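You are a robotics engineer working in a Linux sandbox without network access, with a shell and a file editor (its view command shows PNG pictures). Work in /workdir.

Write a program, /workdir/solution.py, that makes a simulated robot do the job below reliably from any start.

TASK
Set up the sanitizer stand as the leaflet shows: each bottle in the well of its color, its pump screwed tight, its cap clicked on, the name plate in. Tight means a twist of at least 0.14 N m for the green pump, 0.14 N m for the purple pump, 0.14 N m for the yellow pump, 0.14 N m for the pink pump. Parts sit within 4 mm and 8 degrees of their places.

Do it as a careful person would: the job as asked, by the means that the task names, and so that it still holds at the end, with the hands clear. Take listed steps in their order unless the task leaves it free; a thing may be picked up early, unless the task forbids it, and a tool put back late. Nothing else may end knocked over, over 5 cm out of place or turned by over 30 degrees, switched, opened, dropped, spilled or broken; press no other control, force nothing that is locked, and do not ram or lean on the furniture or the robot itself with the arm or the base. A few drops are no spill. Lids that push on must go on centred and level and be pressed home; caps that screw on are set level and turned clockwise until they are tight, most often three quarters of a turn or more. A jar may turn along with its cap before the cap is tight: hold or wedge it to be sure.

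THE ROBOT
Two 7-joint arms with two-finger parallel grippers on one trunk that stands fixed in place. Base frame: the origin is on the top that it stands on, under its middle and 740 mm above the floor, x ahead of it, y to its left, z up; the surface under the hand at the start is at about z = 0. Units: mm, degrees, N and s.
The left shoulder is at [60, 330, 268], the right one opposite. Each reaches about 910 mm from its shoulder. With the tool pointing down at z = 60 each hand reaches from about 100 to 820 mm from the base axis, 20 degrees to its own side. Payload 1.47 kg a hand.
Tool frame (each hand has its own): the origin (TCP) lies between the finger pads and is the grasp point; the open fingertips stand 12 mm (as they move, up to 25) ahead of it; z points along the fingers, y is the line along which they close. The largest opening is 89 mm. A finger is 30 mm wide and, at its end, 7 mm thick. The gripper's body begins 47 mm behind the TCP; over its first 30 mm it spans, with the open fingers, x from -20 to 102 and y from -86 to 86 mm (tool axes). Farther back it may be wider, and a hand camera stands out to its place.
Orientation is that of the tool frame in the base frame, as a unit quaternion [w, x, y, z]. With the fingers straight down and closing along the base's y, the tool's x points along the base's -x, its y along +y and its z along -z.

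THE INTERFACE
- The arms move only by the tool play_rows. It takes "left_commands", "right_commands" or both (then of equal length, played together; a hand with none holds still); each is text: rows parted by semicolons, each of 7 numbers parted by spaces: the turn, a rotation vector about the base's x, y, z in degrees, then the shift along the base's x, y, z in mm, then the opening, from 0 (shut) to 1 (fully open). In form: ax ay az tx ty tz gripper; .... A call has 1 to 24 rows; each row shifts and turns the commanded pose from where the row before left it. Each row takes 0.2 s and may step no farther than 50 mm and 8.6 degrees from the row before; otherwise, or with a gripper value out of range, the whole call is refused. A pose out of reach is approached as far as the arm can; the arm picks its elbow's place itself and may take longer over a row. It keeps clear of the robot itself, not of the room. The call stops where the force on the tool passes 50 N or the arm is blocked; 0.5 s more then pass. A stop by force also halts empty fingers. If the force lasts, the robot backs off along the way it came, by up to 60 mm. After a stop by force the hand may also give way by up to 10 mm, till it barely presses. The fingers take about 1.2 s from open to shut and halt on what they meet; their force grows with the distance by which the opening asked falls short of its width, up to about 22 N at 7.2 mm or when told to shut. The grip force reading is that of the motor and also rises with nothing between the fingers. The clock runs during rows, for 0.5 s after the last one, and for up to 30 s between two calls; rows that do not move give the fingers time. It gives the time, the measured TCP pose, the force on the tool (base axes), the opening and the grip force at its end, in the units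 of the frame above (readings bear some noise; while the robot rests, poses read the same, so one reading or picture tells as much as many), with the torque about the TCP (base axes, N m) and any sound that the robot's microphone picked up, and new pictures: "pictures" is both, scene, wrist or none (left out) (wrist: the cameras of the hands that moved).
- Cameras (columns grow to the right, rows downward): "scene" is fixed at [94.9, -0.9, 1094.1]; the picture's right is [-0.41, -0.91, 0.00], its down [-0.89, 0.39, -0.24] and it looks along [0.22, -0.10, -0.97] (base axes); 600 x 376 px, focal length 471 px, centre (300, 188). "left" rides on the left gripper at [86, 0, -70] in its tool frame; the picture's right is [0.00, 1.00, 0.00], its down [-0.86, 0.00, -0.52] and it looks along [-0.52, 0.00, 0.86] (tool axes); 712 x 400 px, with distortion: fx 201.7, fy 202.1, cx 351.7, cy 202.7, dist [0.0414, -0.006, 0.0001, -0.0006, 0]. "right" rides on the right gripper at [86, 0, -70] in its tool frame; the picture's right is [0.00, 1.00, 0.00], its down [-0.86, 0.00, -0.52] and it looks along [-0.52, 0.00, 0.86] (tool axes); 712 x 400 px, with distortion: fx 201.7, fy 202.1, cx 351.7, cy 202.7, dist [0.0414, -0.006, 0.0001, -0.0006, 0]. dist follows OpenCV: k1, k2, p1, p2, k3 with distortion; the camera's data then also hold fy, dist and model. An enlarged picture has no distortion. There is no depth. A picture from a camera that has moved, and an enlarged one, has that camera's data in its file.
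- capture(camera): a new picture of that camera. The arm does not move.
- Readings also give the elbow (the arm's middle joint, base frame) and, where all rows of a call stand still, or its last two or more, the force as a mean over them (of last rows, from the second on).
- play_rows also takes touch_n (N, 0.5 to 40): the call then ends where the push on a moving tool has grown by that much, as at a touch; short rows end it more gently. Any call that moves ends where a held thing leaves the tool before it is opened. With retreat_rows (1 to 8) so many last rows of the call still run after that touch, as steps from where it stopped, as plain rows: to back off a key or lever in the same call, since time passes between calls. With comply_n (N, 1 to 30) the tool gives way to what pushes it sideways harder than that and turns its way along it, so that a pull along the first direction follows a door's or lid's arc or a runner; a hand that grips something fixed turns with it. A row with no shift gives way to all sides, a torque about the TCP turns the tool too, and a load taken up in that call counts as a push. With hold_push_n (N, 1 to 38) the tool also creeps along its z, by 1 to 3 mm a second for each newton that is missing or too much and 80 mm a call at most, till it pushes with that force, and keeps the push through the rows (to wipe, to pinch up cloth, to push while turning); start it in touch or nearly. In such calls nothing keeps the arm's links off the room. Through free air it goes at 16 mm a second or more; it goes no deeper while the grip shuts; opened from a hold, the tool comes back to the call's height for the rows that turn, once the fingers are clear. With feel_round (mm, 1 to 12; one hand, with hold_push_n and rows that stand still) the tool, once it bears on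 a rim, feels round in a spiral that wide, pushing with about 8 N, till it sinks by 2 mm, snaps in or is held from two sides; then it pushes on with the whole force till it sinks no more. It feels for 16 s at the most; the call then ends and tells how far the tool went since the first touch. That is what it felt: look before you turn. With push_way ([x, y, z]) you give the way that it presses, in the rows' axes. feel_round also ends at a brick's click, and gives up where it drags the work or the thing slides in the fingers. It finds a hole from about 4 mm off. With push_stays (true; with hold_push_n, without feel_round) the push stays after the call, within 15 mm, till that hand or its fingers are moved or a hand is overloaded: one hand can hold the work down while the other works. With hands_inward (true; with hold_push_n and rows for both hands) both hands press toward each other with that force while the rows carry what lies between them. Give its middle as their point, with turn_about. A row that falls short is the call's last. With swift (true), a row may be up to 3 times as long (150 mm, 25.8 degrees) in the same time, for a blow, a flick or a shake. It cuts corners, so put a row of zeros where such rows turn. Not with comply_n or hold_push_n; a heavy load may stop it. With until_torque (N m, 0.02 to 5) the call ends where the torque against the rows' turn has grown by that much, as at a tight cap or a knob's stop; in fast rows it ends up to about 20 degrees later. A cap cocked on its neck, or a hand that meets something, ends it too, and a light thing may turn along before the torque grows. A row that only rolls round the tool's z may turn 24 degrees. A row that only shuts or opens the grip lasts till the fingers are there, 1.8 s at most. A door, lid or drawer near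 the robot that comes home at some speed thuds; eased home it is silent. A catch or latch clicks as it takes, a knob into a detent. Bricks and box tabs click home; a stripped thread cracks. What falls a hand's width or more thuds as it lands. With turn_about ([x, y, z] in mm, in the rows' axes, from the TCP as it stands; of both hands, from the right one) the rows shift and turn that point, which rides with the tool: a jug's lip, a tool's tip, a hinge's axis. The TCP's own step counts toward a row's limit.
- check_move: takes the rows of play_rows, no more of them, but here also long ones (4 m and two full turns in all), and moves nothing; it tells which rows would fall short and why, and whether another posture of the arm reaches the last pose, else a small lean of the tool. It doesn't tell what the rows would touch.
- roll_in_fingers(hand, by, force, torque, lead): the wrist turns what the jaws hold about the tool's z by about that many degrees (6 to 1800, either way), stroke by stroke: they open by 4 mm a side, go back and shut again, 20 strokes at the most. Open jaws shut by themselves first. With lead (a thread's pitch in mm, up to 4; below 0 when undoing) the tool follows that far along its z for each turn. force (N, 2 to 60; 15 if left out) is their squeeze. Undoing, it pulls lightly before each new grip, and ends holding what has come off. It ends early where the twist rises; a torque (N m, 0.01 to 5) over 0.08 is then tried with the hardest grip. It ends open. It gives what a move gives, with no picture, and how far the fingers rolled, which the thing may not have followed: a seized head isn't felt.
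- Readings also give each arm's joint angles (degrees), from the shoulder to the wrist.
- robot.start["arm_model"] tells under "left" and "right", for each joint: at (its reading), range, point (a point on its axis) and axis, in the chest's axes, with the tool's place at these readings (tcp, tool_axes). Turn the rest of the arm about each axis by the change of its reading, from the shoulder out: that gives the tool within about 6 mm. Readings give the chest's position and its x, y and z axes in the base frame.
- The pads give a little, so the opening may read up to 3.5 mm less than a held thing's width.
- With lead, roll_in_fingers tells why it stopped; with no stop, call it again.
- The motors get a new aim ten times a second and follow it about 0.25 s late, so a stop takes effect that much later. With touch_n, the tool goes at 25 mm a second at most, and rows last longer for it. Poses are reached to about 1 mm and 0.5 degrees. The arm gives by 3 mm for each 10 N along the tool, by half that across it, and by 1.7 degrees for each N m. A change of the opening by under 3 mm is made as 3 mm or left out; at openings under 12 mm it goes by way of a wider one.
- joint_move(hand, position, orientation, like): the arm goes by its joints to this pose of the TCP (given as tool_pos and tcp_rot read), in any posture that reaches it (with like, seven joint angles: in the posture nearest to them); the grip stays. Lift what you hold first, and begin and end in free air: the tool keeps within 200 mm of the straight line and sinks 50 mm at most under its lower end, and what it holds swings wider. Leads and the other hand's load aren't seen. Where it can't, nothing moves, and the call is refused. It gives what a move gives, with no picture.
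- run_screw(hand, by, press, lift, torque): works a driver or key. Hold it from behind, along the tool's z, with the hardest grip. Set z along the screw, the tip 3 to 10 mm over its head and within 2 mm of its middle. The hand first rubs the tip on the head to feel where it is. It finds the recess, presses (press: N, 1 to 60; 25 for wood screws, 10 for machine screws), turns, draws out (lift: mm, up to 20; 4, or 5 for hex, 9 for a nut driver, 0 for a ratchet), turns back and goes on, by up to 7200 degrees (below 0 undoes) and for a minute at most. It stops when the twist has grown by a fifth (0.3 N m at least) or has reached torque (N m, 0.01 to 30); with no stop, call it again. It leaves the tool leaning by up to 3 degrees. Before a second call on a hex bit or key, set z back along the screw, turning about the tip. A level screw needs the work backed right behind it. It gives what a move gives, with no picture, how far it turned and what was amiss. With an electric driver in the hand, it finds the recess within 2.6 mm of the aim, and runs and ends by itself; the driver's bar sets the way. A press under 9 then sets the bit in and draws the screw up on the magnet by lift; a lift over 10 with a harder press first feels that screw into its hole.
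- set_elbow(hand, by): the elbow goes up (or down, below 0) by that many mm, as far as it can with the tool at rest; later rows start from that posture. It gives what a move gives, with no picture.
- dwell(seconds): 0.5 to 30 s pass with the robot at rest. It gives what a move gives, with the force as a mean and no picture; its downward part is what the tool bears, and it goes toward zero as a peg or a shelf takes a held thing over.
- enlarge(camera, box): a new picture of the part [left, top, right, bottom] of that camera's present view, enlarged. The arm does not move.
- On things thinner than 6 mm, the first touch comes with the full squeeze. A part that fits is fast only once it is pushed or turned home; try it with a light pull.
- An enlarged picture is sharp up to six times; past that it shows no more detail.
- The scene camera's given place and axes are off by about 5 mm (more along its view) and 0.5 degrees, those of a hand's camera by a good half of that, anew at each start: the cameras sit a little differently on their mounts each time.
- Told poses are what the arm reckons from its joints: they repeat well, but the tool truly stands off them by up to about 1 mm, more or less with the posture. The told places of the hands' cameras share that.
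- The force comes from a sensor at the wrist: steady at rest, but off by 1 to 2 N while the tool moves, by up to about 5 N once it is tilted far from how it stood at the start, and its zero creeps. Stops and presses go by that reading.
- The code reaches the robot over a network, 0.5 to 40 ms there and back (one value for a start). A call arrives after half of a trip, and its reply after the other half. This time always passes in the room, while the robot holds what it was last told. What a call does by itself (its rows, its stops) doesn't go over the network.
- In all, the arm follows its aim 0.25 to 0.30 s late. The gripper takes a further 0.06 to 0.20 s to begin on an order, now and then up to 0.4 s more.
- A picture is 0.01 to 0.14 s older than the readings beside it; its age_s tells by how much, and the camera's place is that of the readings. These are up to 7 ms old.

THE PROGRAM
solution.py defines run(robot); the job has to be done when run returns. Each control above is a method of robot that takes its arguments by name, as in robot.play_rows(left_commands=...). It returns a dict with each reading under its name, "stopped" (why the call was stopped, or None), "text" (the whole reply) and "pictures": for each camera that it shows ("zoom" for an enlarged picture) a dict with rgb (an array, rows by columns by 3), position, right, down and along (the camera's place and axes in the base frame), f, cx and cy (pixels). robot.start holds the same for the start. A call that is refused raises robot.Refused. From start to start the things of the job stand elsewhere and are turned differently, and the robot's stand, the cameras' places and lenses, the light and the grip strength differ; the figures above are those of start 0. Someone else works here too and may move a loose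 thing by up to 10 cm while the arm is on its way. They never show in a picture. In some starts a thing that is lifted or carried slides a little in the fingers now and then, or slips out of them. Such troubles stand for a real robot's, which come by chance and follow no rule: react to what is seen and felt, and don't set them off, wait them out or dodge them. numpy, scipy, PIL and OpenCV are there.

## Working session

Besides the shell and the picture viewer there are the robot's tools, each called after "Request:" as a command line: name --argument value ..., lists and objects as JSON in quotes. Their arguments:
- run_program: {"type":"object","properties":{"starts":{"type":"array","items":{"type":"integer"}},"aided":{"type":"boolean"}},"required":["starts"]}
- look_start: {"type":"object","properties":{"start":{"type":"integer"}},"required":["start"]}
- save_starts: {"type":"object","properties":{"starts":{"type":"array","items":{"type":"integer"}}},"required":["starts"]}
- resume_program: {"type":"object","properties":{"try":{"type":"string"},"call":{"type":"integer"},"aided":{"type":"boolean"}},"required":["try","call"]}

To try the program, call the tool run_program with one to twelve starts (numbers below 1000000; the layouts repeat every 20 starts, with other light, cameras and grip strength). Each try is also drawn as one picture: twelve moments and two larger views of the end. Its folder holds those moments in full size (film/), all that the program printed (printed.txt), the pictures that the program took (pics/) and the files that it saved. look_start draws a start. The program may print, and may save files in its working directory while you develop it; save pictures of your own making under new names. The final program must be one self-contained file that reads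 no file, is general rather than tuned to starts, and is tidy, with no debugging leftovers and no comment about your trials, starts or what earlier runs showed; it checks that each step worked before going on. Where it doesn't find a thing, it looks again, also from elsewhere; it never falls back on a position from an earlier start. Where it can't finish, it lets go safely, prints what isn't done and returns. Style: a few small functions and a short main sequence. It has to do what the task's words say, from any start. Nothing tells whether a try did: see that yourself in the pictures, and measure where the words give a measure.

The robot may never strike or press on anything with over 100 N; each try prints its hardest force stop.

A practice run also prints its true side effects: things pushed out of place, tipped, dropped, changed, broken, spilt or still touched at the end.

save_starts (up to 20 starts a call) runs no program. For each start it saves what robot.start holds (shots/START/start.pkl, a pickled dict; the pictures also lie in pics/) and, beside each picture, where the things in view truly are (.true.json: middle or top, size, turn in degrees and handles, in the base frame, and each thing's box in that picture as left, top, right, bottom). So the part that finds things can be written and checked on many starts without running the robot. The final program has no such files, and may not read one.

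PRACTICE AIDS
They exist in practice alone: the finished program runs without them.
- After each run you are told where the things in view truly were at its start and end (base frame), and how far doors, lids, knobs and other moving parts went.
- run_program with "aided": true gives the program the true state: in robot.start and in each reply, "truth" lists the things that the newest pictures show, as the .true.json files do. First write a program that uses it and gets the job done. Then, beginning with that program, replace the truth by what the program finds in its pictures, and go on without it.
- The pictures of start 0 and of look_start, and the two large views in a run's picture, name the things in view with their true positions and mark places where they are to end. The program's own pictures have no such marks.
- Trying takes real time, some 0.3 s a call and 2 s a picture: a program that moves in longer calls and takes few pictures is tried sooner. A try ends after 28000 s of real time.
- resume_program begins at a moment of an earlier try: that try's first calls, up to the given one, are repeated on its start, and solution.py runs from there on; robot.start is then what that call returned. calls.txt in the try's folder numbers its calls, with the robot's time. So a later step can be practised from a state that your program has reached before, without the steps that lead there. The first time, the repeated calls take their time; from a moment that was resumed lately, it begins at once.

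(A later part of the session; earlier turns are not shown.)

```bash
cd /workdir && cat src/e_motion.py src/f_look.py src/g_grasp.py
```

```text
# ---------------------------------------------------------------- moving

ELBOW_PLAY, CRUISE = 4.5, 240.0
Plan = namedtuple("Plan", "cost choice knots rises postures tightness")


class Setback(Exception):
    """A step that did not work and may be tried again."""


def grips(gap, width):
    return max(0.4, width - 4.5) < gap < width + 4


class Mover:
    """Moves the arms so that they keep clear of each other and of all that the world holds."""

    def __init__(self, robot, world):
        self.robot, self.world = robot, world
        self.arms = [Arm(name, robot.start) for name in ("left", "right")]
        self.opening = {arm: 1.0 for arm in self.arms}
        self.rng = np.random.default_rng(0)

    def other(self, arm):
        return self.arms[arm is self.arms[0]]

    def call(self, control, **arguments):
        try:
            reply = getattr(self.robot, control)(**arguments)
        except self.robot.Refused as refusal:
            raise Setback(f"{control} was refused: {refusal}") from None
        for arm in self.arms:
            arm.read(reply)
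            if arm.held and not grips(arm.gap, arm.width):
                self.world.lose(arm.held)
                arm.held = None
        return reply

    def room(self, arm, joints, with_hand=True):
        """For each posture, how far the arm is from coming too near to anything."""
        other = self.other(arm)
        robot = np.vstack([MAST] + [b[0] for b in other.balls(other.joints[None])])
        robot = robot[robot[:, 3] > 6]
        upper, fore, hand = arm.balls(joints)
        things = self.world.obstacles(arm.held, other.held) + list(self.world.lost.values())
        links, bulk = np.concatenate([upper[:, 5:], fore], 1), hand[:, hand[0, :, 3] > 6]
        gaps = [clearance(things, links, 70) - 12, ball_gap(links, robot) - 25, ball_gap(bulk, robot) - 25,
                ball_gap(bulk, upper) - 8, ball_gap(fore[:, -12:], upper) - 10,
                ball_gap(bulk, fore[:, :-13]) - 5]
        if with_hand:
            gaps.append(clearance(things, hand, 70) - 15)
        return np.min(gaps, 0)

    def propose(self, arm, goals, daring):
        """Ways to the goals: four knots each, and how far the elbow rises at each knot."""
        count, here = len(goals), arm.coordinates(arm.pose[None])
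        way = arm.coordinates(goals) - here
        way[:, 5] = way[:, 5] % 360 - 360 * (np.arange(count) % 2)
        bold = daring * self.rng.uniform(0, 1, (count, 1, 1))
        shares = np.abs([[0], [0], [1], [1]] - np.sqrt(bold) * self.rng.uniform(0, [[0], [0.5], [0.5], [0]], (count, 4, 1)))
        knots = here + way[:, None] * shares
        knots[:, 1:3, 2] = np.maximum(knots[:, 1:3, 2], CRUISE)
        detour = self.rng.normal(0, [90, 35, 60, 20, 20, 30], (count, 2, 6))
        detour[:, :, 2] = np.abs(detour[:, :1, 2]) * 1.5
        knots[:, 1:3] += bold * detour
        rises = self.rng.choice([-110, -60, -30, -12, 12, 30, 60, 110], (count, 4))
        return knots, rises * (self.rng.uniform(0, 1, (count, 4)) < 0.55 * np.sqrt(daring))

    def rehearse(self, arm, knots, rises):
        """The postures along each way, and the least freedom to move that they leave."""
        joints, ease, passed = np.tile(arm.joints, (len(knots), 1)), np.full(len(knots), 40.0), []
        slack = max(0, 1 - arm.follow(joints[:1], arm.pose[None])[1][0])
        steps = int(np.abs(np.diff(knots, axis=1) / [40, 7, 40, 12, 12, 16]).max()) + 1
        for knot in range(4):
            some = np.flatnonzero(rises[:, knot] * (ease > 0))
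            if len(some):
                stages, sure = arm.lift_elbow(joints[some], rises[some, knot])
                ease[some[~sure]] = -1
                for stage in stages[1::2]:
                    joints[some] = stage
                    passed.append(joints.copy())
            for point in np.linspace(knots[:, knot], knots[:, min(knot + 1, 3)], steps + 1 if knot < 3 else 1):
                live = np.flatnonzero(ease > 0)
                if len(live):
                    joints[live], now = arm.follow(joints[live], arm.poses(point[live]))
                    ease[live] = np.minimum(ease[live], now + slack)
                passed.append(joints.copy())
        return np.stack(passed, 1), ease

    def room_to_work(self, arm, joints, paths):
        """The least room that the arm has as it follows each path of tool poses."""
        room, joints = np.full(len(joints), 40.0), joints.copy()
        for step in range(paths.shape[1]):
            live = np.flatnonzero(room > 0)
            if len(live):
                joints[live], ease = arm.follow(joints[live], paths[live, step])
                room[live] = np.min([room[live], ease, self.room(arm, joints[live], step == 0)], 0)
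        return room

    def drafts(self, arm, paths, costs, daring, choices=None):
        """Plans that end well, the best first. What they would meet on their way is still open."""
        choices = choices or range(len(paths))
        choices = np.repeat(choices, 2 * (max(1, 200 // len(choices)) if daring else 1))
        knots, rises = self.propose(arm, paths[choices, 0], daring)
        passed, ease = self.rehearse(arm, knots, rises)
        live = np.flatnonzero(ease > 0)
        rooms = self.room_to_work(arm, passed[live, -1], paths[choices[live]])
        effort = (rises != 0).sum(1) / 4 + norm(np.diff(passed, axis=1), axis=2).sum(1) / 200
        plans = [Plan(costs[choices[i]] + effort[i] + 30 / (room + 2) + 10 / (ease[i] + 2), choices[i],
                      knots[i], rises[i], passed[i], 30 / (room + 2)) for i, room in zip(live, rooms) if room > 0]
        return sorted(plans, key=lambda plan: plan.cost)

    def plan(self, arm, paths, costs=0.0, efforts=(0, 0.3, 1, 0.5, 1, 1.4)):
        """The best way to the beginning of one of the paths, such that the arm can follow it."""
        paths, costs, best, promising = np.asarray(paths), np.zeros(len(paths)) + costs, None, set()
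        for turn, daring in enumerate(efforts if len(paths) else ()):
            drafts = self.drafts(arm, paths, costs, daring, turn > 2 and sorted(promising))[:40]
            promising.update(plan.choice for plan in drafts[:15])
            for plan in drafts:
                if best and plan.cost > best.cost:
                    break
                room = self.room(arm, np.vstack([arm.joints, plan.postures]))
                spare = (room - np.minimum(0, np.maximum.accumulate(room) - 1)).min()
                if spare > 0 and not (best and plan.cost + 4 / (spare + 2) > best.cost):
                    best = plan._replace(cost=plan.cost + 4 / (spare + 2))
                    if spare > 15:
                        break
            if best and best.tightness < 2 + 3 * daring and costs[best.choice] < costs.min() + 1 + 3 * daring:
                break
        return best

    def travel(self, arm, paths, costs=0.0, plan=None):
        """Takes the tool to the beginning of the best of the paths, and tells which that is."""
        arm.parked = False
        for _ in range(5):
            plan = plan or self.plan(arm, paths, costs)
            if plan and self.carry_out(arm, plan):
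                return plan.choice
            plan = None
        raise Setback(f"the {arm.name} arm has no free way")

    def carry_out(self, arm, plan):
        """Plays a plan. Gives up where the elbow does not go as rehearsed."""
        way = []
        for knot, rise in enumerate(plan.rises):
            if rise:
                self.sweep(arm, way)
                way, expected = [], arm.lift_elbow(arm.joints[None], np.array([rise]))[0][-1]
                self.call("set_elbow", hand=arm.name, by=float(rise + np.sign(rise) * ELBOW_PLAY))
                if np.abs(arm.joints - expected).max() > 6:
                    return False
            way += list(arm.poses(np.linspace(plan.knots[knot], plan.knots[min(knot + 1, 3)], 150)))
        self.sweep(arm, way)
        return True

    def sweep(self, arm, way):
        """Plays a closely spaced way of tool poses, in the longest rows that are allowed."""
        poses = [arm.pose]
        for pose, following in zip(way, way[1:]):
            step = inv(poses[-1]) @ following
            if norm(step[:3, 3]) > 40 or np.trace(step) < 2 + 2 * np.cos(np.radians(8.4)):
                poses.append(pose)
        steps = [difference(a, b) for a, b in zip(poses, poses[1:] + way[-1:])]
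        if len(steps) > 1 or steps and norm(steps[0]) > 1:
            stopped = self.play(arm, steps)["stopped"]
            if stopped:
                raise Setback(stopped)

    def play(self, arm, steps, **options):
        for done in range(0, len(steps), 24):
            rows = [" ".join(f"{v:.3f}" for v in (*step, self.opening[arm])) for step in steps[done:done + 24]]
            reply = self.call("play_rows", **{arm.name + "_commands": "; ".join(rows)}, **options)
            if reply["stopped"]:
                break
        return reply

    def glide(self, arm, pose, pace=25.0, **options):
        """Moves the tool straight to a pose, by pace mm a row. Tells why it stopped short, if it did."""
        change = difference(arm.pose, pose)
        count = int(max(norm(change[:3]) / 7, norm(change[3:]) / pace)) + 1
        return norm(change) > 1 and self.play(arm, [change / count] * count, **options)["stopped"]

    def grip(self, arm, gap):
        self.opening[arm] = min(gap / OPEN, 1)
        self.play(arm, np.zeros((2, 6)))


# ---------------------------------------------------------------- looking

FINGER_BOX, NEAR_BOX, FAR_BOX = (232, 215, 472, 350), (178, 0, 534, 200), (210, 150, 494, 310)
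VIEWS = np.array([frame(0 * Z, -Z, heading(yaw)) @ spin(-tilt * Y) @ shift(-CAMERA[:3, 3] - 270 * heading(180, 68))
                  for yaw in range(0, 360, 30) for tilt in (-70, -55, -22, 0, 20, 35)])


class Scout(Mover):
    """Takes the cameras to where they see well, and keeps the world up to date."""

    def __init__(self, robot):
        super().__init__(robot, World())
        self.searches = Counter()

    def picture(self, arm, box=None):
        reply = (self.robot.capture(camera=arm.name) if box is None
                 else self.robot.enlarge(camera=arm.name, box=[int(side) for side in box]))
        return Picture(next(iter(reply["pictures"].values())), arm, self.arms)

    def zoom(self, arm, points):
        """An enlarged picture that takes in the points."""
        seen = placed(inv(arm.pose @ CAMERA), points)
        pixels = np.clip(seen[:, :2] / np.maximum(seen[:, 2:], 10) * 204 + (352, 203), 0, (712, 400))
        half = np.clip((np.ptp(pixels, axis=0) / (1.78, 1)).max() / 2 + 8, 36, 200) * np.array([1.78, 1])
        middle = np.clip((pixels.min(0) + pixels.max(0)) / 2, half, (712, 400) - half)
        return self.picture(arm, (*(middle - half), *(middle + half)))

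    def arms_for(self, point):
        """Both arms, the handier one first."""
        return sorted(self.arms, key=lambda arm: -arm.side * point[1] + 100 * arm.parked)

    def park(self, arm):
        choices = list(itertools.product((60, 40, 20, 0, -20), range(0, 360, 45)))
        paths = [[frame(arm.points[0] + 320 * heading(out * arm.side) + 100 * Z, -Z, heading(yaw))]
                 for out, yaw in choices]
        self.travel(arm, paths, [-out / 20 for out, _ in choices])
        arm.parked = True

    def make_way(self, arm):
        if not self.other(arm).parked:
            self.park(self.other(arm))

    def view(self, arm, point, earlier=(), own=None):
        """Takes the camera to where it sees a point freely, from another side than the earlier pictures."""
        poses, other = shift(point) @ VIEWS, self.other(arm)
        eyes, things = (poses @ CAMERA)[:, :3, 3], self.world.obstacles(own)
        costs = np.array([10 * hidden(eye, point + WAYS[::3] * (25, 25, 8), things).mean() for eye in eyes])
        sights = np.insert(np.linspace(eyes, 0.8 * point + 0.2 * eyes, 12, axis=1), 3, 10, 2)
        costs += 10 * (ball_gap(sights, np.hstack(other.balls(other.joints[None]))) < 0)
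        costs += 10 * (poses[:, 2, 3] < 150)
        for picture in earlier:
            costs += np.maximum(0, 60 - angle(eyes - point, picture.eye - point)) / 10
        self.travel(arm, poses[:, None], costs)

    def survey(self):
        """Finds the walls, then passes each camera over its half of the bench and finds all the rest."""
        world, pictures = self.world, []
        for arm in self.arms:
            arm.mount = mount_by_fingers(self.picture(arm, FINGER_BOX))
            pictures += [self.picture(arm), self.picture(arm, NEAR_BOX)]
        world.find_walls(pictures)
        stations = world.low[1] + 150 + 195 * np.arange(6)
        choices = list(itertools.product((0, -40, 40, -80), (0, -25, 25)))
        for arm, y in zip(np.repeat(self.arms[::-1], 3), stations[[2, 1, 0, 5, 4, 3]]):
            self.make_way(arm)
            with suppress(Setback):
                self.travel(arm, [[frame((400 + x, y, 290), -Z, heading(yaw))] for x, yaw in choices],
                            [abs(x) / 40 + abs(yaw) / 10 for x, yaw in choices])
                pictures += [self.picture(arm, box) for box in (NEAR_BOX, FAR_BOX, None)]
        world.find_furniture(pictures)
        world.search(PARTS, pictures)
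        world.lost = {key: Thing(*key, world.trays[0].pose) for key in PARTS if key not in world.parts}
        self.sharpen(pictures)

    def sharpen(self, pictures):
        """Calibrates both cameras with views of the stand from other sides, then corrects all places."""
        world = self.world
        for arm in np.repeat(self.arms, 2):
            with suppress(Setback):
                self.make_way(arm)
                self.view(arm, world.stand.middle, [p for p in pictures if p.arm is arm][-2:], world.stand)
                pictures.append(self.picture(arm, NEAR_BOX))
        standing = [thing for thing in world.parts.values() if world.stands(thing)]
        sharp = [picture for picture in pictures if picture.lens[0, 0] > 300]
        calibrate(self.arms, [world.stand, *standing], sharp, world.obstacles())
        for tray in world.trays:
            world.refit(tray, sharp, STANDING)
        for thing in (thing for thing in world.parts.values() if thing not in standing):
            world.refit(thing, world.sharpest(thing.middle, pictures, thing), FREE if thing.kind == "pump" else UPRIGHT)

    def views_of(self, point, count):
        """Pictures of a point from several sides. After each side it yields all that it has taken."""
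        pictures, arms = [], self.arms_for(point)
        while arms and len(pictures) < 2 * count:
            try:
                self.make_way(arms[0])
                self.view(arms[0], point, pictures[::2])
            except Setback:
                arms.pop(0)
            else:
                pictures += [self.picture(arms[0]), self.zoom(arms[0], point + 100 * WAYS)]
                yield pictures

    def find(self, key):
        """Looks for a lost part, first where it last was, then all over the bench."""
        world, last = self.world, self.world.lost[key]
        spots = [np.array([x, y, 20]) for x in (200, 420) for y in np.linspace(world.low[1] + 170, world.high[1] - 50, 5)]
        spots.sort(key=lambda spot: norm(spot - last.middle))
        for spot in [np.minimum(last.middle, world.high * (X + Y) + 60 * Z), *spots]:
            for pictures in itertools.islice(self.views_of(spot, 3), 1, None):
                found = track(last, pictures[1::2], world.obstacles(), NEARBY)
                if found.quality > 0.65:
                    world.add(found.thing)
                world.search(list(world.lost), pictures, [0.65 if len(pictures) < 6 else 0.55])
                if key in world.parts:
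                    return
        print(f"The {last} is nowhere to be seen.")
        self.searches[key] += 1

    def find_lost(self):
        for key in PARTS:
            if key in self.world.lost and self.searches[key] < 2:
                self.find(key)


# ---------------------------------------------------------------- planning grasps

Grasp = namedtuple("Grasp", "tool width cost margin", defaults=[1.5])
Way = namedtuple("Way", "cost grasp path")
PLAY = 10.0


def pinch(point, width, depth, tilt, cost=0.0, yaw=0.0):
    """A grasp from a part's top, tilted about the closing line, with the point so deep between the pads."""
    return Grasp(frame(point, -Z, heading(yaw)) @ spin(tilt * Y) @ shift((depth - fingertip(width)) * Z), width, cost)


GRASPS = {
    "bottle": [pinch(68 * Z, 44, 18, tilt) for tilt in range(-100, 101, 20)]
              + [pinch(100 * Z, 22, 7, tilt, 5, yaw) for tilt in (-20, 0, 20) for yaw in (0, 30, 60)],
    "pump": [pinch(0 * Z, 32, depth, tilt, cost) for tilt in range(-135, 136, 15) for depth, cost in ((9, 0), (5, 1.5))]
            + [pinch(z * Z, width, 6, side * tilt, 5) for z, width in ((39, 16), (-42, 4), (-62, 4), (-82, 4))
               for tilt in (45, 65, 90, 115, 135) for side in (-1, 1)],
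    "cap": [pinch(z * Z, 31, depth, tilt, cost) for tilt in range(-135, 136, 15)
            for z, depth, cost in ((22, 11, 0), (28, 7, 1.5))],
    "plate": [pinch((x, 0, 33), 4, 7, tilt, abs(x) / 15) for x in (-40, -20, 0, 20, 40) for tilt in (-20, 0, 20)]}
TURNS = {kind: np.array([spin(turn * Z) for turn in range(0, 360, step)])
         for kind, step in (("bottle", 90), ("pump", 15), ("cap", 15), ("plate", 180))}
HOSTS = {"bottle": ["stand"], "pump": ["bottle", "stand", "rack"], "cap": ["pump"], "plate": ["stand"]}
# How a part may be put down, the best way first.
RESTS = {"bottle": [np.eye(4), frame((-48, 0, 22), X, Z)], "pump": [frame((20, 0, 16), X, Z)],
         "cap": [np.eye(4), frame((-18, 0, 15.5), X, Z)], "plate": [np.eye(4)]}
# Ways to take a part from its place: up, sideways and up again.
EXITS = [(20, 0, 50), (20, 0, 105), (20, 0, 160)] + [
    (up, side * sideways, 140 - up) for sideways in (40, 90) for up in (40, 10) for side in (-1, 1)]


def hosts_of(thing, others):
    """The things that an upright part is stuck in or on."""
    load = placed_balls(thing.pose, BALLS[thing.kind])
    return [other for other in others
            if other.kind in HOSTS[thing.kind] and thing.pose[2, 2] > 0.9 and clearance([other], load) < -2.5]


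def exit_paths(tools, exit):
    """For each tool pose, the poses that lead to it from free air, always in the plane of the pads."""
    sideways = unit(np.cross(Z, tools[:, :3, 1]))
    up = np.cross(tools[:, :3, 1], sideways)
    paths = np.repeat(tools[:, None], 4, 1)
    paths[:, 2::-1, :3, 3] += np.cumsum(np.stack([up, sideways, up], 1) * np.array(exit)[:, None], 1)
    return paths


def along(paths, spacing):
    legs = zip(paths.swapaxes(0, 1), paths.swapaxes(0, 1)[1:])
    return np.concatenate([np.linspace(a, b, int(np.ceil(norm(a[0] - b[0]) / spacing)), False) for a, b in legs])


def path_room(thing, grasp, paths, others, hosts):
    """For each path, the least room that the open hand and the part in it have."""
    tools, hand = along(paths, 11), hand_balls(grasp.width + PLAY)
    room = clearance(others, placed_balls(tools, hand), 20)
    load = placed_balls(along(paths, 3)[:-2] @ inv(grasp.tool), BALLS[thing.kind])
    load_room = clearance([other for other in others if other not in hosts], load, 20)
    beside = clearance([thing.at(np.eye(4))], placed_balls(grasp.tool @ inv(paths[:, -1]) @ tools, hand), 2)
    free = (beside.min(0) > grasp.margin - 1) & (room[0] > 16) & (clearance(others, load[0]) > 16)
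    return np.where(free, np.minimum(room.min(0), 3 * load_room.min(0) + 3), -np.inf)


def find_ways(world, thing, poses, grasps, costs=itertools.repeat(0)):
    """The ways in which a hand could take a part from one of the poses, or leave it there."""
    others, found = world.obstacles(thing), []
    hosts = hosts_of(thing.at(poses[0]), others)
    costs = np.repeat([cost for cost, _ in zip(costs, poses)], len(TURNS[thing.kind]))
    poses = np.concatenate([pose @ TURNS[thing.kind] for pose in poses])
    for grasp in grasps:
        tools = poses @ grasp.tool
        slant, lean = angle(tools[:, :3, 2], -Z), np.abs(tools[:, 2, 1])
        left = np.flatnonzero((slant < 95) & (lean < 0.8))
        room = np.full(len(tools), -np.inf)
        room[left] = clearance(others, placed_balls(tools[left], hand_balls(grasp.width + PLAY)), 20)
        for rank, exit in enumerate(EXITS[:3] if hosts else EXITS):
            if len(left := np.flatnonzero(room > grasp.margin)):
                paths = exit_paths(tools[left], exit)
                for i, path, free in zip(left, paths, path_room(thing, grasp, paths, others, hosts)):
                    if free > grasp.margin:
                        cost = 20 / (min(free, room[i]) + 3) + (slant[i] / 50) ** 2 + 10 * lean[i] ** 2 + rank / 8
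                        found.append(Way(cost + costs[i] + grasp.cost, grasp, path))
                    if free >= min(room[i], 6):
                        room[i] = -np.inf
    return sorted(found, key=lambda way: way.cost)


def ways_to_take(world, thing):
    pose = thing.pose
    if thing.kind in ("pump", "cap"):
        pose = frame(pose[:3, 3], pose[:3, 2], Z if abs(pose[2, 2]) < 0.98 else X)
    return find_ways(world, thing, [pose], GRASPS[thing.kind])


def split(ways):
    return np.reshape([way.path for way in ways], (-1, 4, 4, 4)), np.array([way.cost for way in ways])


def grasps_in(ways):
    return list({id(way.grasp): way.grasp for way in ways}.values())


def ways_to_goal(world, thing, grasps):
    leans = (0, 3, 6, 9) if thing.kind == "plate" else (0,)
    poses = [world.goal(thing) @ shift((6 + THREAD * (thing.kind == "pump")) * Z) @ spin(lean * X) @ shift(-6 * Z) for lean in leans]
    return find_ways(world, thing, poses, grasps, [lean / 6 for lean in leans])


def ways_aside(world, thing, grasps):
    """Ways to put a part down where there is the most room round it. If it lies, then with its
    top away from the nearer shoulder, as that is how it can be taken best."""
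    spots = BENCH[60:110:5, ::5].reshape(-1, 3)
    spots = spots[spots[:, 1] < world.high[1] - 120]
    room = clearance(world.obstacles(thing, world.room[0], *world.trays), np.insert(spots + 15 * Z, 3, 0, 1)[:, None], 140)
    for tray, reach in zip(world.trays, (1, -1)):
        outside = (np.abs(placed(tray.inverse, spots)) - tray.high)[:, :2].max(1)
        room = np.minimum(room, 3 * np.maximum(outside, reach * outside))
    room -= np.abs(spots[:, 1] - world.stand.middle[1]) / 20 + np.abs(spots[:, 0] - 370) / 5
    poses, costs = [], []
    for _ in range(4):
        spot = spots[room.argmax()]
        outward = frame(spot + world.floor(spot) * Z, Z, spot - SHOULDER * (1, np.copysign(1, spot[1]), 0))
        for (rank, rest), yaw in itertools.product(enumerate(RESTS[thing.kind]), range(-90, 91, 30)):
            poses.append(outward @ spin(yaw * Z) @ rest)
            costs.append(5 * rank + (yaw / 50) ** 2 - room.max() / 15)
        room[norm(spots - spot, axis=1) < 100] = -np.inf
    return find_ways(world, thing, poses, grasps, costs)
```

```bash
cd /workdir && cat src/h_work.py src/i_job.py
```

```text
# ---------------------------------------------------------------- taking and putting


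class Handler(Scout):
    """Takes parts up and puts them down."""

    def holder(self):
        return next((arm for arm in self.arms if arm.held), None)

    def loose(self, *but):
        """The parts that lie about, neither on the stand nor in a hand."""
        but = [*but, *self.world.load(self.world.stand), *(arm.held for arm in self.arms)]
        return [thing for thing in self.world.parts.values() if thing not in but]

    def choose(self, thing, takes, puts):
        """The arm and the plan by which to take a part so that it can be put down afterwards."""
        for arm in self.arms_for(thing.middle) if puts else ():
            self.make_way(arm)
            later = {}
            for daring in (0, 0.5, 1):
                for plan in self.drafts(arm, *split(puts[:400]), daring):
                    grasp = id(puts[plan.choice].grasp)
                    later[grasp] = min(plan.cost, later.get(grasp, np.inf))
            ways = sorted((way._replace(cost=way.cost + later[id(way.grasp)]) for way in takes
                           if id(way.grasp) in later), key=lambda way: way.cost)
            plan = self.plan(arm, *split(ways[:30])) or len(ways) > 30 and self.plan(arm, *split(ways[:500]))
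            if plan:
                return arm, ways[plan.choice], plan
        return None

    def pick(self, thing, find):
        """Takes a part up so that it can be put down in one of the ways that find gives.
        Returns the arm that holds it, or None if there is no such grasp."""
        takes = ways_to_take(self.world, thing)
        choice = self.choose(thing, takes, find(self.world, thing, grasps_in(takes)))
        if choice:
            self.take(thing, *choice)
        return choice and choice[0]

    def take(self, thing, arm, way, plan):
        world, before, width = self.world, thing.inverse, way.grasp.width
        self.travel(arm, [way.path], plan=plan)
        self.grip(arm, width + PLAY)
        count = len(world.parts)
        world.check_near(self.picture(arm), self.loose(thing))
        if world.refit(thing, [self.zoom(arm, thing.outskirts(20))], STANDING if world.stands(thing) else NEARBY) > 6:
            world.lose(thing)
        if len(world.parts) < count:
            raise Setback("something has been moved")
        path = thing.pose @ before @ way.path
        blocked = any(self.glide(arm, pose, touch_n=6) for pose in path[1:])
        if not blocked or norm(difference(arm.pose, path[3])) < 3:
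            self.grip(arm, 0)
        if grips(arm.gap, width):
            arm.held, arm.hold, arm.width = thing, inv(way.grasp.tool), width
        else:
            self.grip(arm, width + PLAY)
            world.lose(thing)
        self.withdraw(arm, path)
        if not arm.held:
            raise Setback(f"the fingers did not get the {thing}")

    def withdraw(self, arm, path):
        """Goes back along a path, from as far as the tool has come on it."""
        come = norm(path[:, :3, 3] - path[0, :3, 3], axis=1) < norm(arm.pose[:3, 3] - path[0, :3, 3]) - 8
        for pose in path[come][::-1]:
            if self.glide(arm, pose, 15) and not arm.held:
                self.glide(arm, pose, 15)

    def measure_hold(self, arm, doubt):
        """Looks how a part sits in the fingers, and tells how far it has slid. If it seems to have,
        or in doubt, the other hand's camera looks from the side as well."""
        thing, pivot, other = arm.held, arm.pose @ shift(15 * Z), self.other(arm)
        pictures, others = [self.zoom(arm, thing.outskirts(12))], self.world.obstacles(thing)
        found = track(thing, pictures, others, SLIDING, pivot)
        if doubt or found.quality < 0.4 or found.thing.distance(thing) > 2.5:
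            with suppress(Setback):
                self.view(other, thing.middle, pictures, thing)
                pictures.append(self.zoom(other, thing.outskirts(30)))
            self.make_way(arm)
            starts = [pivot @ spin(turn * Y) @ inv(pivot) @ shift(-drop * Z) @ thing.pose
                      for turn in range(-30, 31, 10) for drop in (0, 8)]
            found = best_fit(fit(thing.at(pose), pictures, others, 4 * np.array(SLIDING), (10, 6, 4, 3.5), pivot)
                             for pose in starts)
        slid, arm.hold = found.thing.distance(thing), inv(arm.pose) @ found.thing.pose
        thing.place(found.thing.pose)
        return slid

    def bring(self, arm, find, doubt=False):
        """Carries the held part to above where it is to go. Returns the path that leads down."""
        self.make_way(arm)
        for turn in range(4):
            if arm.held:
                ways, hold = find(self.world, arm.held, [Grasp(inv(arm.hold), arm.width, 0, -1.5)])[:200], arm.hold
                path = ways[self.travel(arm, *split(ways))].path
                if arm.held and self.measure_hold(arm, doubt and not turn) < 6 and arm.held:
                    return path @ hold @ inv(arm.hold)
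        raise Setback("the part does not stay in the fingers")

    def lower(self, arm, path, force=4):
        """Follows a path down until the part bears on something. Tells how far above its end that is."""
        if not any(self.glide(arm, pose, touch_n=force) for pose in path[:3] if pose[2, 3] < arm.pose[2, 3] + 6):
            self.glide(arm, shift(-8 * Z) @ path[3], 2.5, touch_n=force)
        return arm.pose[2, 3] - path[3, 2, 3]

    def release(self, arm, path):
        arm.held = None
        self.grip(arm, arm.width + PLAY)
        self.withdraw(arm, path)

    def put_aside(self, arm):
        path = self.bring(arm, ways_aside)
        self.lower(arm, path, 3)
        self.release(arm, path)

    def move_aside(self, things):
        """Moves the first of the things that can be taken up to a free place."""
        for thing in things:
            if arm := self.pick(thing, ways_aside):
                return self.put_aside(arm)
        raise Setback("there is no room for the fingers")


# ---------------------------------------------------------------- the job

TWIST, PUSH = pinch(0 * Z, 32, 4, 0), pinch(CAP_TOP * Z, 0, -6, 0)
STROKE, TIGHT, AMPLY_TIGHT, TRIES = 180.0, 0.18, 0.23, 12
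# How far above its seat a part may come to bear when it is put in.
BEARING = {"bottle": 6.0, "pump": 4.0, "cap": 4.0, "plate": 7.0}
HOPS = [1.3 * heading(a) for a in (0, 180, 60, 240, 120, 300)] + [2.6 * heading(a) for a in range(15, 1080, 108)]


class Worker(Handler):
    """Fits the parts to the stand."""

    def __init__(self, robot):
        super().__init__(robot)
        self.done, self.missed, self.tries = set(), set(), Counter()

    def review(self):
        """Finds the stand anew, and checks that all that was put on it is still there."""
        world, stand = self.world, self.world.stand
        *_, pictures = [], *self.views_of(stand.middle + 30 * Z, 2)
        if world.refit(stand, pictures[1::2], STANDING) == np.inf:
            world.move(stand, world.find_stand(pictures).pose)
        for thing in world.load(stand):
            self.check(thing, pictures[1::2])

    def check(self, thing, pictures):
        """Whether a part is in its place, as far as the pictures tell."""
        if self.world.compare(thing, pictures, STANDING)[1] > 8:
            self.world.lose(thing)
            self.done.discard(thing.key)
        return thing.key in self.world.parts

    def aim(self, arm, thing, path):
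        """Corrects a path to a part's place by a look at the stand. Also tells how far that has moved."""
        world, before = self.world, self.world.stand.inverse
        pictures = [self.picture(arm), self.zoom(arm, thing.at(shift(-30 * Z) @ world.goal(thing)).outskirts(45))]
        distance = world.refit(world.stand, pictures, STANDING)
        return world.stand.pose @ before @ path, distance

    def insert(self, arm):
        """Puts the held part in its place. Where it meets a rim, it is tried a little to each side."""
        thing = arm.held
        aimed, surprise = self.aim(arm, thing, self.bring(arm, ways_to_goal, thing.key in self.missed))
        if surprise > 6:
            self.review()
            aimed, _ = self.aim(arm, thing, self.bring(arm, ways_to_goal))
        path, height = aimed, self.lower(arm, aimed)
        for hop in HOPS:
            if arm.held and BEARING[thing.kind] < height < 30:
                path = shift(hop) @ aimed
                self.glide(arm, shift(unit(path[2, :3, 3] - path[3, :3, 3]) * (height + 6)) @ path[3], 3)
                height = self.lower(arm, path)
        if arm.held and not -7 < height <= BEARING[thing.kind]:
            self.missed.add(thing.key)
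            self.withdraw(arm, path)
            self.review()
            raise Setback(f"the {thing} does not go in")
        snapped = arm.held and thing.kind == "cap" and self.press(arm, 20)
        self.release(arm, path)
        thing.place(shift(THREAD * (thing.kind == "pump") * Z) @ self.world.goal(thing))
        self.world.add(thing)
        if not self.check(thing, [self.zoom(arm, thing.outskirts(20))]):
            raise Setback(f"the {thing} is not in its place")
        if snapped:
            self.done.add(thing.key)

    def press(self, arm, force):
        """Presses down, and tells whether something snapped."""
        return "heard" in self.play(arm, [(0, 0, 0, 0, 0, -1)] * 20, touch_n=force)["text"]

    def reach_down(self, thing, grasp, rolls=()):
        """Brings a hand from above to a pose at a seated part. Returns the arm and its path."""
        paths, costs = split(find_ways(self.world, thing, [self.world.goal(thing)], [grasp]))
        rolled = np.concatenate([paths] + [paths[:, 3:] @ spin(roll * Z) for roll in rolls], 1)
        for arm in self.arms_for(thing.middle):
            self.make_way(arm)
            if plan := self.plan(arm, rolled, costs):
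                path = paths[self.travel(arm, rolled, costs, plan)]
                self.grip(arm, grasp.width + PLAY)
                path, _ = self.aim(arm, thing, path)
                if not any(self.glide(arm, pose, touch_n=6) for pose in path[::3]):
                    return arm, path
                self.withdraw(arm, path)
                break
        self.review()
        raise Setback(f"no hand gets to the {thing}")

    def screw(self, pump):
        """Runs a pump down with a light grip, half a turn at a time, and tightens it with a firm one."""
        arm, path = self.reach_down(pump, TWIST, np.arange(30, STROKE + 31, 30))
        twist = 0.0
        for _ in range(9):
            self.roll(arm, 20 - (difference(arm.pose, path[3])[2] + 20) % 360)
            self.glide(arm, path[3])
            self.grip(arm, TWIST.width - 4)
            if self.roll(arm, STROKE, hold_push_n=3, until_torque=0.07):
                twist = self.tighten(arm)
            self.grip(arm, TWIST.width + PLAY)
            if twist > TIGHT:
                break
        self.glide(arm, shift((path[0] - path[3])[:3, 3]) @ arm.pose)
        pump.place(self.world.goal(pump))
        if not self.check(pump, [self.zoom(arm, pump.outskirts(20))]) or twist <= TIGHT:
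            raise Setback(f"the {pump} does not get tight")
        print(f"The {pump} holds a twist of {twist:.2f} N m.")

    def tighten(self, arm):
        """Turns on by degrees with the full grip. Tells the greatest steady twist."""
        self.grip(arm, TWIST.width + PLAY)
        rest, twist = arm.torque[2], 0.0
        self.grip(arm, 0)
        for _ in range(16):
            if twist < AMPLY_TIGHT:
                self.roll(arm, 2)
                twist = max(twist, arm.torque[2] - rest)
        return twist

    def roll(self, arm, turn, **options):
        count = int(abs(turn) / 23) + 1
        rows = [np.append(arm.pose[:3, 2] * turn / count, 0 * X)] * count
        return abs(turn) > 0.9 and self.play(arm, rows, **options)["stopped"]

    def click(self, cap):
        """Presses a cap home with the fingertips."""
        arm, path = self.reach_down(cap, PUSH)
        home = self.press(arm, 26) or arm.pose[2, 3] < path[3, 2, 3] - 5
        self.withdraw(arm, path)
        if not home:
            raise Setback(f"the {cap} does not click on")

    def fetch(self, thing):
        """Takes a part up for its place. If that cannot be done, it waits once, and then makes room."""
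        arm = self.pick(thing, ways_to_goal)
        if not arm and self.tries[thing.key] > 1:
            free = ways_to_goal(self.world, thing, GRASPS[thing.kind])
            spot = placed_balls(thing.pose if free else self.world.goal(thing), BALLS[thing.kind])
            self.move_aside(sorted(self.loose(), key=lambda other: clearance([other], spot, 200))[:4])
        return arm

    def advance(self, thing):
        """Takes a part as far toward being fast in its place as goes now."""
        arm = self.holder()
        if arm and (arm.held is not thing or self.tries[thing.key] % 4 == 0):
            return self.put_aside(arm)
        if arm or not self.world.seated(thing):
            if not (arm := arm or self.fetch(thing)):
                return None
            self.insert(arm)
        if thing.kind in SEATS and thing.key not in self.done:
            (self.screw if thing.kind == "pump" else self.click)(thing)
        return self.done.add(thing.key)

    def fit_all(self, kind):
        """Fits all parts of a kind. One that gives trouble waits until the others have had their turn."""
        beneath = {"pump": "bottle", "cap": "pump"}.get(kind)
        while keys := [key for key in PARTS if key[0] == kind and key not in self.done and self.tries[key] < TRIES
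                       and (not beneath or (beneath, key[1]) in self.done)]:
            arm = self.holder()
            key = arm.held.key if arm and arm.held.key in keys else min(keys, key=self.tries.__getitem__)
            self.tries[key] += 1
            try:
                self.find_lost()
                if key in self.world.parts:
                    self.advance(self.world.parts[key])
            except Setback as setback:
                print(f"Setback: {setback}.")

    def finish(self):
        """Puts down what is still held, takes both hands away and tells what is not done."""
        for arm in self.arms:
            with suppress(Setback):
                if arm.held:
                    self.put_aside(arm)
                self.park(arm)
        undone = [f"{colour} {kind}" for kind, colour in PARTS if (kind, colour) not in self.done]
        print("Not done: " + ", ".join(undone) if undone else "The stand is set up.")


def run(robot):
    worker = Worker(robot)
    worker.survey()
    for _ in range(3):
        for kind in ("bottle", "pump", "cap", "plate"):
            worker.fit_all(kind)
        worker.review()
        if len(worker.done) == len(PARTS):
            break
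    worker.finish()
```

```bash
cd /workdir && cat dbg.py dry.py dev.py G L F x1.py
```

```text
# ---- development wrapper: logs calls, fits and pictures; saves and restores state
import pickle,time,sys,os,traceback; sys.path.insert(0,"/workdir")
np.set_printoptions(precision=1,suppress=True,linewidth=200)
import glob; exec(open('/workdir/viz.py').read().split('def load')[0])
LOG=open('log.txt','w'); ALL=open('all.txt','w'); T0=time.time(); D=dict(n=0,t=0,pics=[])
def log(*a): print('%d'%D['n'],*a,file=LOG,flush=True)
def extra(r): return ' | '.join(l for l in r['text'].split('\n') if not l.startswith(('chest','left_','right_','t:')) and 'picture' not in l and 'joints allow' not in l)
_call=Mover.call
def call(self,control,**k):
    arm=[a for a in self.arms if k.get('hand')==a.name or a.name+'_commands' in k]
    r=_call(self,control,**k); D['n']+=1; D['t']=r['t']
    if r.get('truth'): D.setdefault('truth',{}).update({t['name']:t for t in r['truth']})
    opts={a:b for a,b in k.items() if 'commands' not in a and a!='hand'}
    if arm: print(D['n'],arm[0].name[0],control[:4],*opts.values(),arm[0].pose[:3,3],'gap %.1f'%arm[0].gap,'F',arm[0].force,'T',r[arm[0].name+'_ft_torque'],extra(r)[:90],file=ALL,flush=True)
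    if arm and (r['stopped'] or (set(opts)-{'touch_n'} and control!='set_elbow') or 'heard' in extra(r) or D.get('v')):
        a=arm[0]; log('  .',a.name[0],control[:4],*opts.values(),a.pose[:3,3],'gap %.1f'%a.gap,'F',a.force,'T %.2f %.2f %.3f'%tuple(r[a.name+'_ft_torque']),extra(r).replace('the force on the tool changed by as much as was asked','touch').split('; the commanded')[0][:150],r.get('heard',''))
    return r
Mover.call=call
_pic=Picture.__init__
def pinit(self,data,arm,arms):
    _pic(self,data,arm,arms); D['n']+=1; self.n=D['n']; d=dict(data); d['rgb']=cv2.imencode('.png',data['rgb'])[1]
    pickle.dump((d,arm.name,{a.name:(a.joints,a.gap,a.pose,a.mount) for a in arms},[(t.kind,t.colour,t.pose) for t in D['w'].world.obstacles()]),open('p%d.pkl'%D['n'],'wb'))
Picture.__init__=pinit
_fit=track
def track(thing,pictures,others,*a,**k):
    r=_fit(thing,pictures,others,*a,**k); who=[f.name for f in traceback.extract_stack(limit=5)[::-1] if f.name not in('track','refit','compare')][0]
    if (who!='check' or len(pictures)==1 or r[1]<.45) and who not in('identify','strays','<listcomp>','<genexpr>','find_furniture','mount_by_fingers') and len(pictures)<=3:
        P=a[1] if len(a)>1 else np.eye(4)
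        log('  fit',who,thing,'q %.2f n %d'%r[1:],difference(inv(P)@thing.pose,inv(P)@r.thing.pose),'at',r.thing.pose[:3,3],true_off(r.thing))
        for p in pictures:
            try: im=draw(p,[r.thing]+[x.at(r.thing.pose@thing.inverse@x.pose) for x in k.get('load',())],list(others)+list(k.get('load',()))[:0]); cv2.putText(im,'%d %s'%(p.n,who),(3,14),0,.5,(0,0,255)); cv2.imwrite('f%04d%s.jpg'%(p.n,thing.kind),im)
            except Exception: pass
    return r
def traced(cls,name):
    if not hasattr(cls,name): return
    f=getattr(cls,name)
    def g(self,*a,**k):
        t0=time.time(); s=[getattr(x,'name',None) or str(x) for x in a if isinstance(x,(Thing,Arm,str)) or type(x) is tuple]
        if name=='advance': save(self)
        for x in a:
            if isinstance(x,Way): s+=['cost %.1f tilt %.0f slant %.0f'%(x.cost,angle(x.grasp.tool[:3,2],-Z),angle(x.path[0,:3,2],-Z)),x.path[0,:3,3],x.path[3,:3,3]]
        log(name,*s,'[%.0fs sim %.0f]'%(t0-T0,D['t']))
        try: return f(self,*a,**k)
        except Setback as e:
            if not hasattr(e,'told'): e.told=log('  SETBACK',name,e); save(self)
            raise
    setattr(cls,name,g)
TOP=globals().get('Worker',Handler)
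for n in 'survey sharpen find take insert put_aside move_aside screw click review nudge advance finish'.split(): traced(TOP,n)
_init=TOP.__init__
def init(self,robot):
    D['w']=self
    if 'arm_model' in robot.start and robot.start['t']<.1: pickle.dump(robot.start,open('start.pkl','wb')); D['start']=os.getcwd()+'/start.pkl'
    _init(self,robot)
TOP.__init__=init
def save(w):
    W=w.world; pickle.dump(dict(n=D['n'],start=D['start'],things=[(t.kind,t.colour,t.pose) for t in W.obstacles()],low=W.low,high=W.high,lost=[(t.kind,t.colour,t.pose) for t in W.lost.values()],now=[(a.joints,a.gap,a.pose) for a in w.arms],parked=' '.join(a.name for a in w.arms if a.parked),
       arms=[(a.mount,w.opening[a],a.held and (a.held.kind,a.held.colour),a.hold,a.width) for a in w.arms],rest={k:v for k,v in w.__dict__.items() if k in('done','tries')}),open('state%d.pkl'%D['n'],'wb'))
def restore(robot,f):
    s=pickle.load(open('/workdir/runs/'+f,'rb')); now=robot.start; D['n']=s['n']; D['start']=s['start']
    class R: start=pickle.load(open(s['start'],'rb'))
    w=TOP(R); w.robot=robot; W=w.world; W.room=[]; W.low,W.high=s['low'],s['high']; w.__dict__.update({k:v for k,v in s['rest'].items() if k!='seated'}); W.lost={t[:2]:Thing(*t) for t in s.get('lost',[])}
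    for k,c,p in s['things']:
        t=Thing(k,c,p)
        if (k,c) in PARTS: W.parts[k,c]=t
        else: W.room.append(t)
        if k in('rack','tray'): W.trays.append(t)
        if k in('stand','leaflet'): setattr(W,k,t)
    for a,(m,o,h,hold,wd) in zip(w.arms,s['arms']):
        a.mount,w.opening[a],a.held,a.hold,a.width=m,o,h and W.parts[h],hold,wd
        if now: a.read(now)
        else: a.joints,a.gap,a.pose=s['now'][a.side<0]
        a.parked=a.name in (s['parked'] or '')
    return w
NAMES={'green':'aloe','purple':'lavender','yellow':'lemon','pink':'rose'}
def true_off(t):
    name={'bottle':'%s bottle'%NAMES.get(t.colour),'pump':'%s pump'%t.colour,'cap':'%s dust cap'%t.colour,'plate':'name plate','stand':'sanitizer stand'}.get(t.kind)
    x=D.get('now',{}).get(name)
    return '' if not x or 'centre' not in x else 'err %s'%(placed(t.pose,{'bottle':53*Z,'pump':-23.5*Z,'cap':18*Z,'plate':20*Z,'stand':np.array([0,-11,21.])}[t.kind])[0]-x['centre'])+(' tilt %s'%x['tilt'] if x.get('tilt') else '')
class Spy:
    def __init__(s,r): s.r=r
    def __getattr__(s,n):
        f=getattr(s.r,n)
        if n not in('capture','enlarge'): return f
        def g(**k):
            r=f(**k); D['now']={t['name']:t for t in r.get('truth') or []}
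            if D['now']: print(D['n']+1,{k:(v.get('centre'),v.get('yaw'),v.get('tilt')) for k,v in D['now'].items()},file=open('truth.txt','a'))
            return r
        return g
_run=run
def run(robot):
    try: _run(Spy(robot))
    except Exception: log(traceback.format_exc()); raise
    finally: log('END',[time.time()-T0,D['t']])
# whole job on the kinematic stand-in: python3 dry.py [-v] [-p seed] layouts...
import sys,os,collections
exec(open('/workdir/off.py').read()); import fake,copy
exec('def world'+open('/workdir/viz.py').read().split('def world')[1])
args=sys.argv[1:]; V='-v' in args; seed=int(args[args.index('-p')+1]) if '-p' in args else 0
if '-p' in args: i=args.index('-p'); del args[i:i+2]
if not V: LOG=open('/dev/null','w')
for f in glob.glob('/workdir/runs/*_start*/'):
    s=int(f.split('start')[1][:-1])%20; ss=sorted(glob.glob(f+'state*.pkl'),key=lambda x:int(x.split('state')[-1][:-4]))
    if ss and os.path.exists(f+'start.pkl') and not os.path.exists(f'/tmp/world{s}.pkl'):
        d=pickle.load(open(ss[0],'rb')); pickle.dump((d['things'],d['low'],d['high']),open(f'/tmp/world{s}.pkl','wb'))
Scout.picture=Scout.zoom=lambda *a:None; World.compare=lambda s,t,*a:(t.pose,0); World.check_near=lambda *a:None
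Handler.measure_hold=lambda *a:0; Worker.review=lambda s:None; Worker.press=lambda *a:True; Worker.tighten=lambda *a:.24
grips=lambda *a:True
_l=Handler.lower; Handler.lower=lambda s,a,p,*k:[s.glide(a,q) for q in p] and 0
_r=Worker.roll; Worker.roll=lambda s,a,t,**k:_r(s,a,t,**k) or True
N=collections.Counter(); _t=Handler.take
def take(s,t,arm,way,plan): OUT.append('%s%s%s%d%s'%(t.kind[0].upper(),t.colour[:2],arm.name[0].upper(),way.cost,'' if way.grasp.cost<4 else '*')); return _t(s,t,arm,way,plan)
Handler.take=take; _p=Handler.put_aside
def pa(s,a): OUT.append('>'); return _p(s,a)
Handler.put_aside=pa; save=lambda w:None
import builtins
def print(*a,**k):
    if k: return builtins.print(*a,**k)
    if 'twist' not in a[0] and 'set up' not in a[0]: OUT.append('['+a[0].replace('Setback: ','')[:60 if 'Not' in a[0] else 22]+']')
for s in [int(a) for a in args if a!='-v'] or [s for s in range(20) if os.path.exists(f'/tmp/world{s}.pkl')]:
    OUT=[]; t0=time.time(); R=fake.Fake(s,globals()); w=Worker(R); w.world=world(s); w.rng=np.random.default_rng(seed)
    for kind in ("bottle","pump","cap","plate"): w.fit_all(kind)
    w.finish(); builtins.print(s,*OUT,'| sim %.0f cpu %.0f'%(R.t,time.time()-t0),flush=True)
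import glob,os
def source(parts=None):
    fs=sorted(glob.glob('/workdir/src/*.py'))
    return ''.join(open(f).read() for f in fs if parts is None or os.path.basename(f)[0] in parts)
if __name__=='__main__':
    import sys
    s=source(None if sys.argv[1]=='all' else sys.argv[1])+''.join(open(f).read() for f in sys.argv[2:])
    open('/workdir/solution.py','w').write(s)
#!/bin/bash
# G run [from] [to]: log without routine lines
cd /workdir; awk -v a=${2:-0} -v b=${3:-99999} '$1+0>=a && $1+0<=b' $(ls -dt runs/*$1 | head -1)/log.txt | grep -v "play 3 0.07" | grep -v "${X:-zzzz}" | sed 's/stopped in row [0-9]* ([a-z]* hand): //; s/  */ /g; s/\[ /[/g; s/ \]/]/g; s/-0\. /0 /g; s/\. / /g; s/ T [-0-9. ]*/ /' | cut -c1-${W:-150}
#!/bin/bash
# L [run-dir-glob] : show the log of the last (matching) run
cd /workdir; cut -c1-${W:-200} $(ls -dt runs/*$1 | head -1)/log.txt
#!/usr/bin/env python3
# F run n1 n2 ... : sheet of the saved fit pictures
import sys,glob,cv2,numpy as np
d=glob.glob('/workdir/runs/'+sys.argv[1]+'*')[-1]; fs=sorted(glob.glob(d+'/f0*.jpg')); ns=[int(a) for a in sys.argv[2:]]
ims=[cv2.imread(f) for f in fs if not ns or int(f.split('/')[-1][1:5]) in ns]; n=min(5,len(ims)); ims+=[ims[0]*0]*(-len(ims)%n)
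cv2.imwrite('/workdir/v/m.png',np.vstack([np.hstack(ims[i:i+n]) for i in range(0,len(ims),n)]))
def run(robot):
    w=restore(robot,'024_start9/state254.pkl'); D['v']=0
    print(w.done, w.tries)
    w.done.add(('pump','yellow'))
    _t=Worker.tighten
    def t(self,arm):
        D['v']=1; r=_t(self,arm); D['v']=0; return r
    Worker.tighten=t
    for kind in ("pump", "cap"):
        w.fit_all(kind)
    D['v']=1; w.fit_all('plate'); D['v']=0
    w.review(); w.finish()
```

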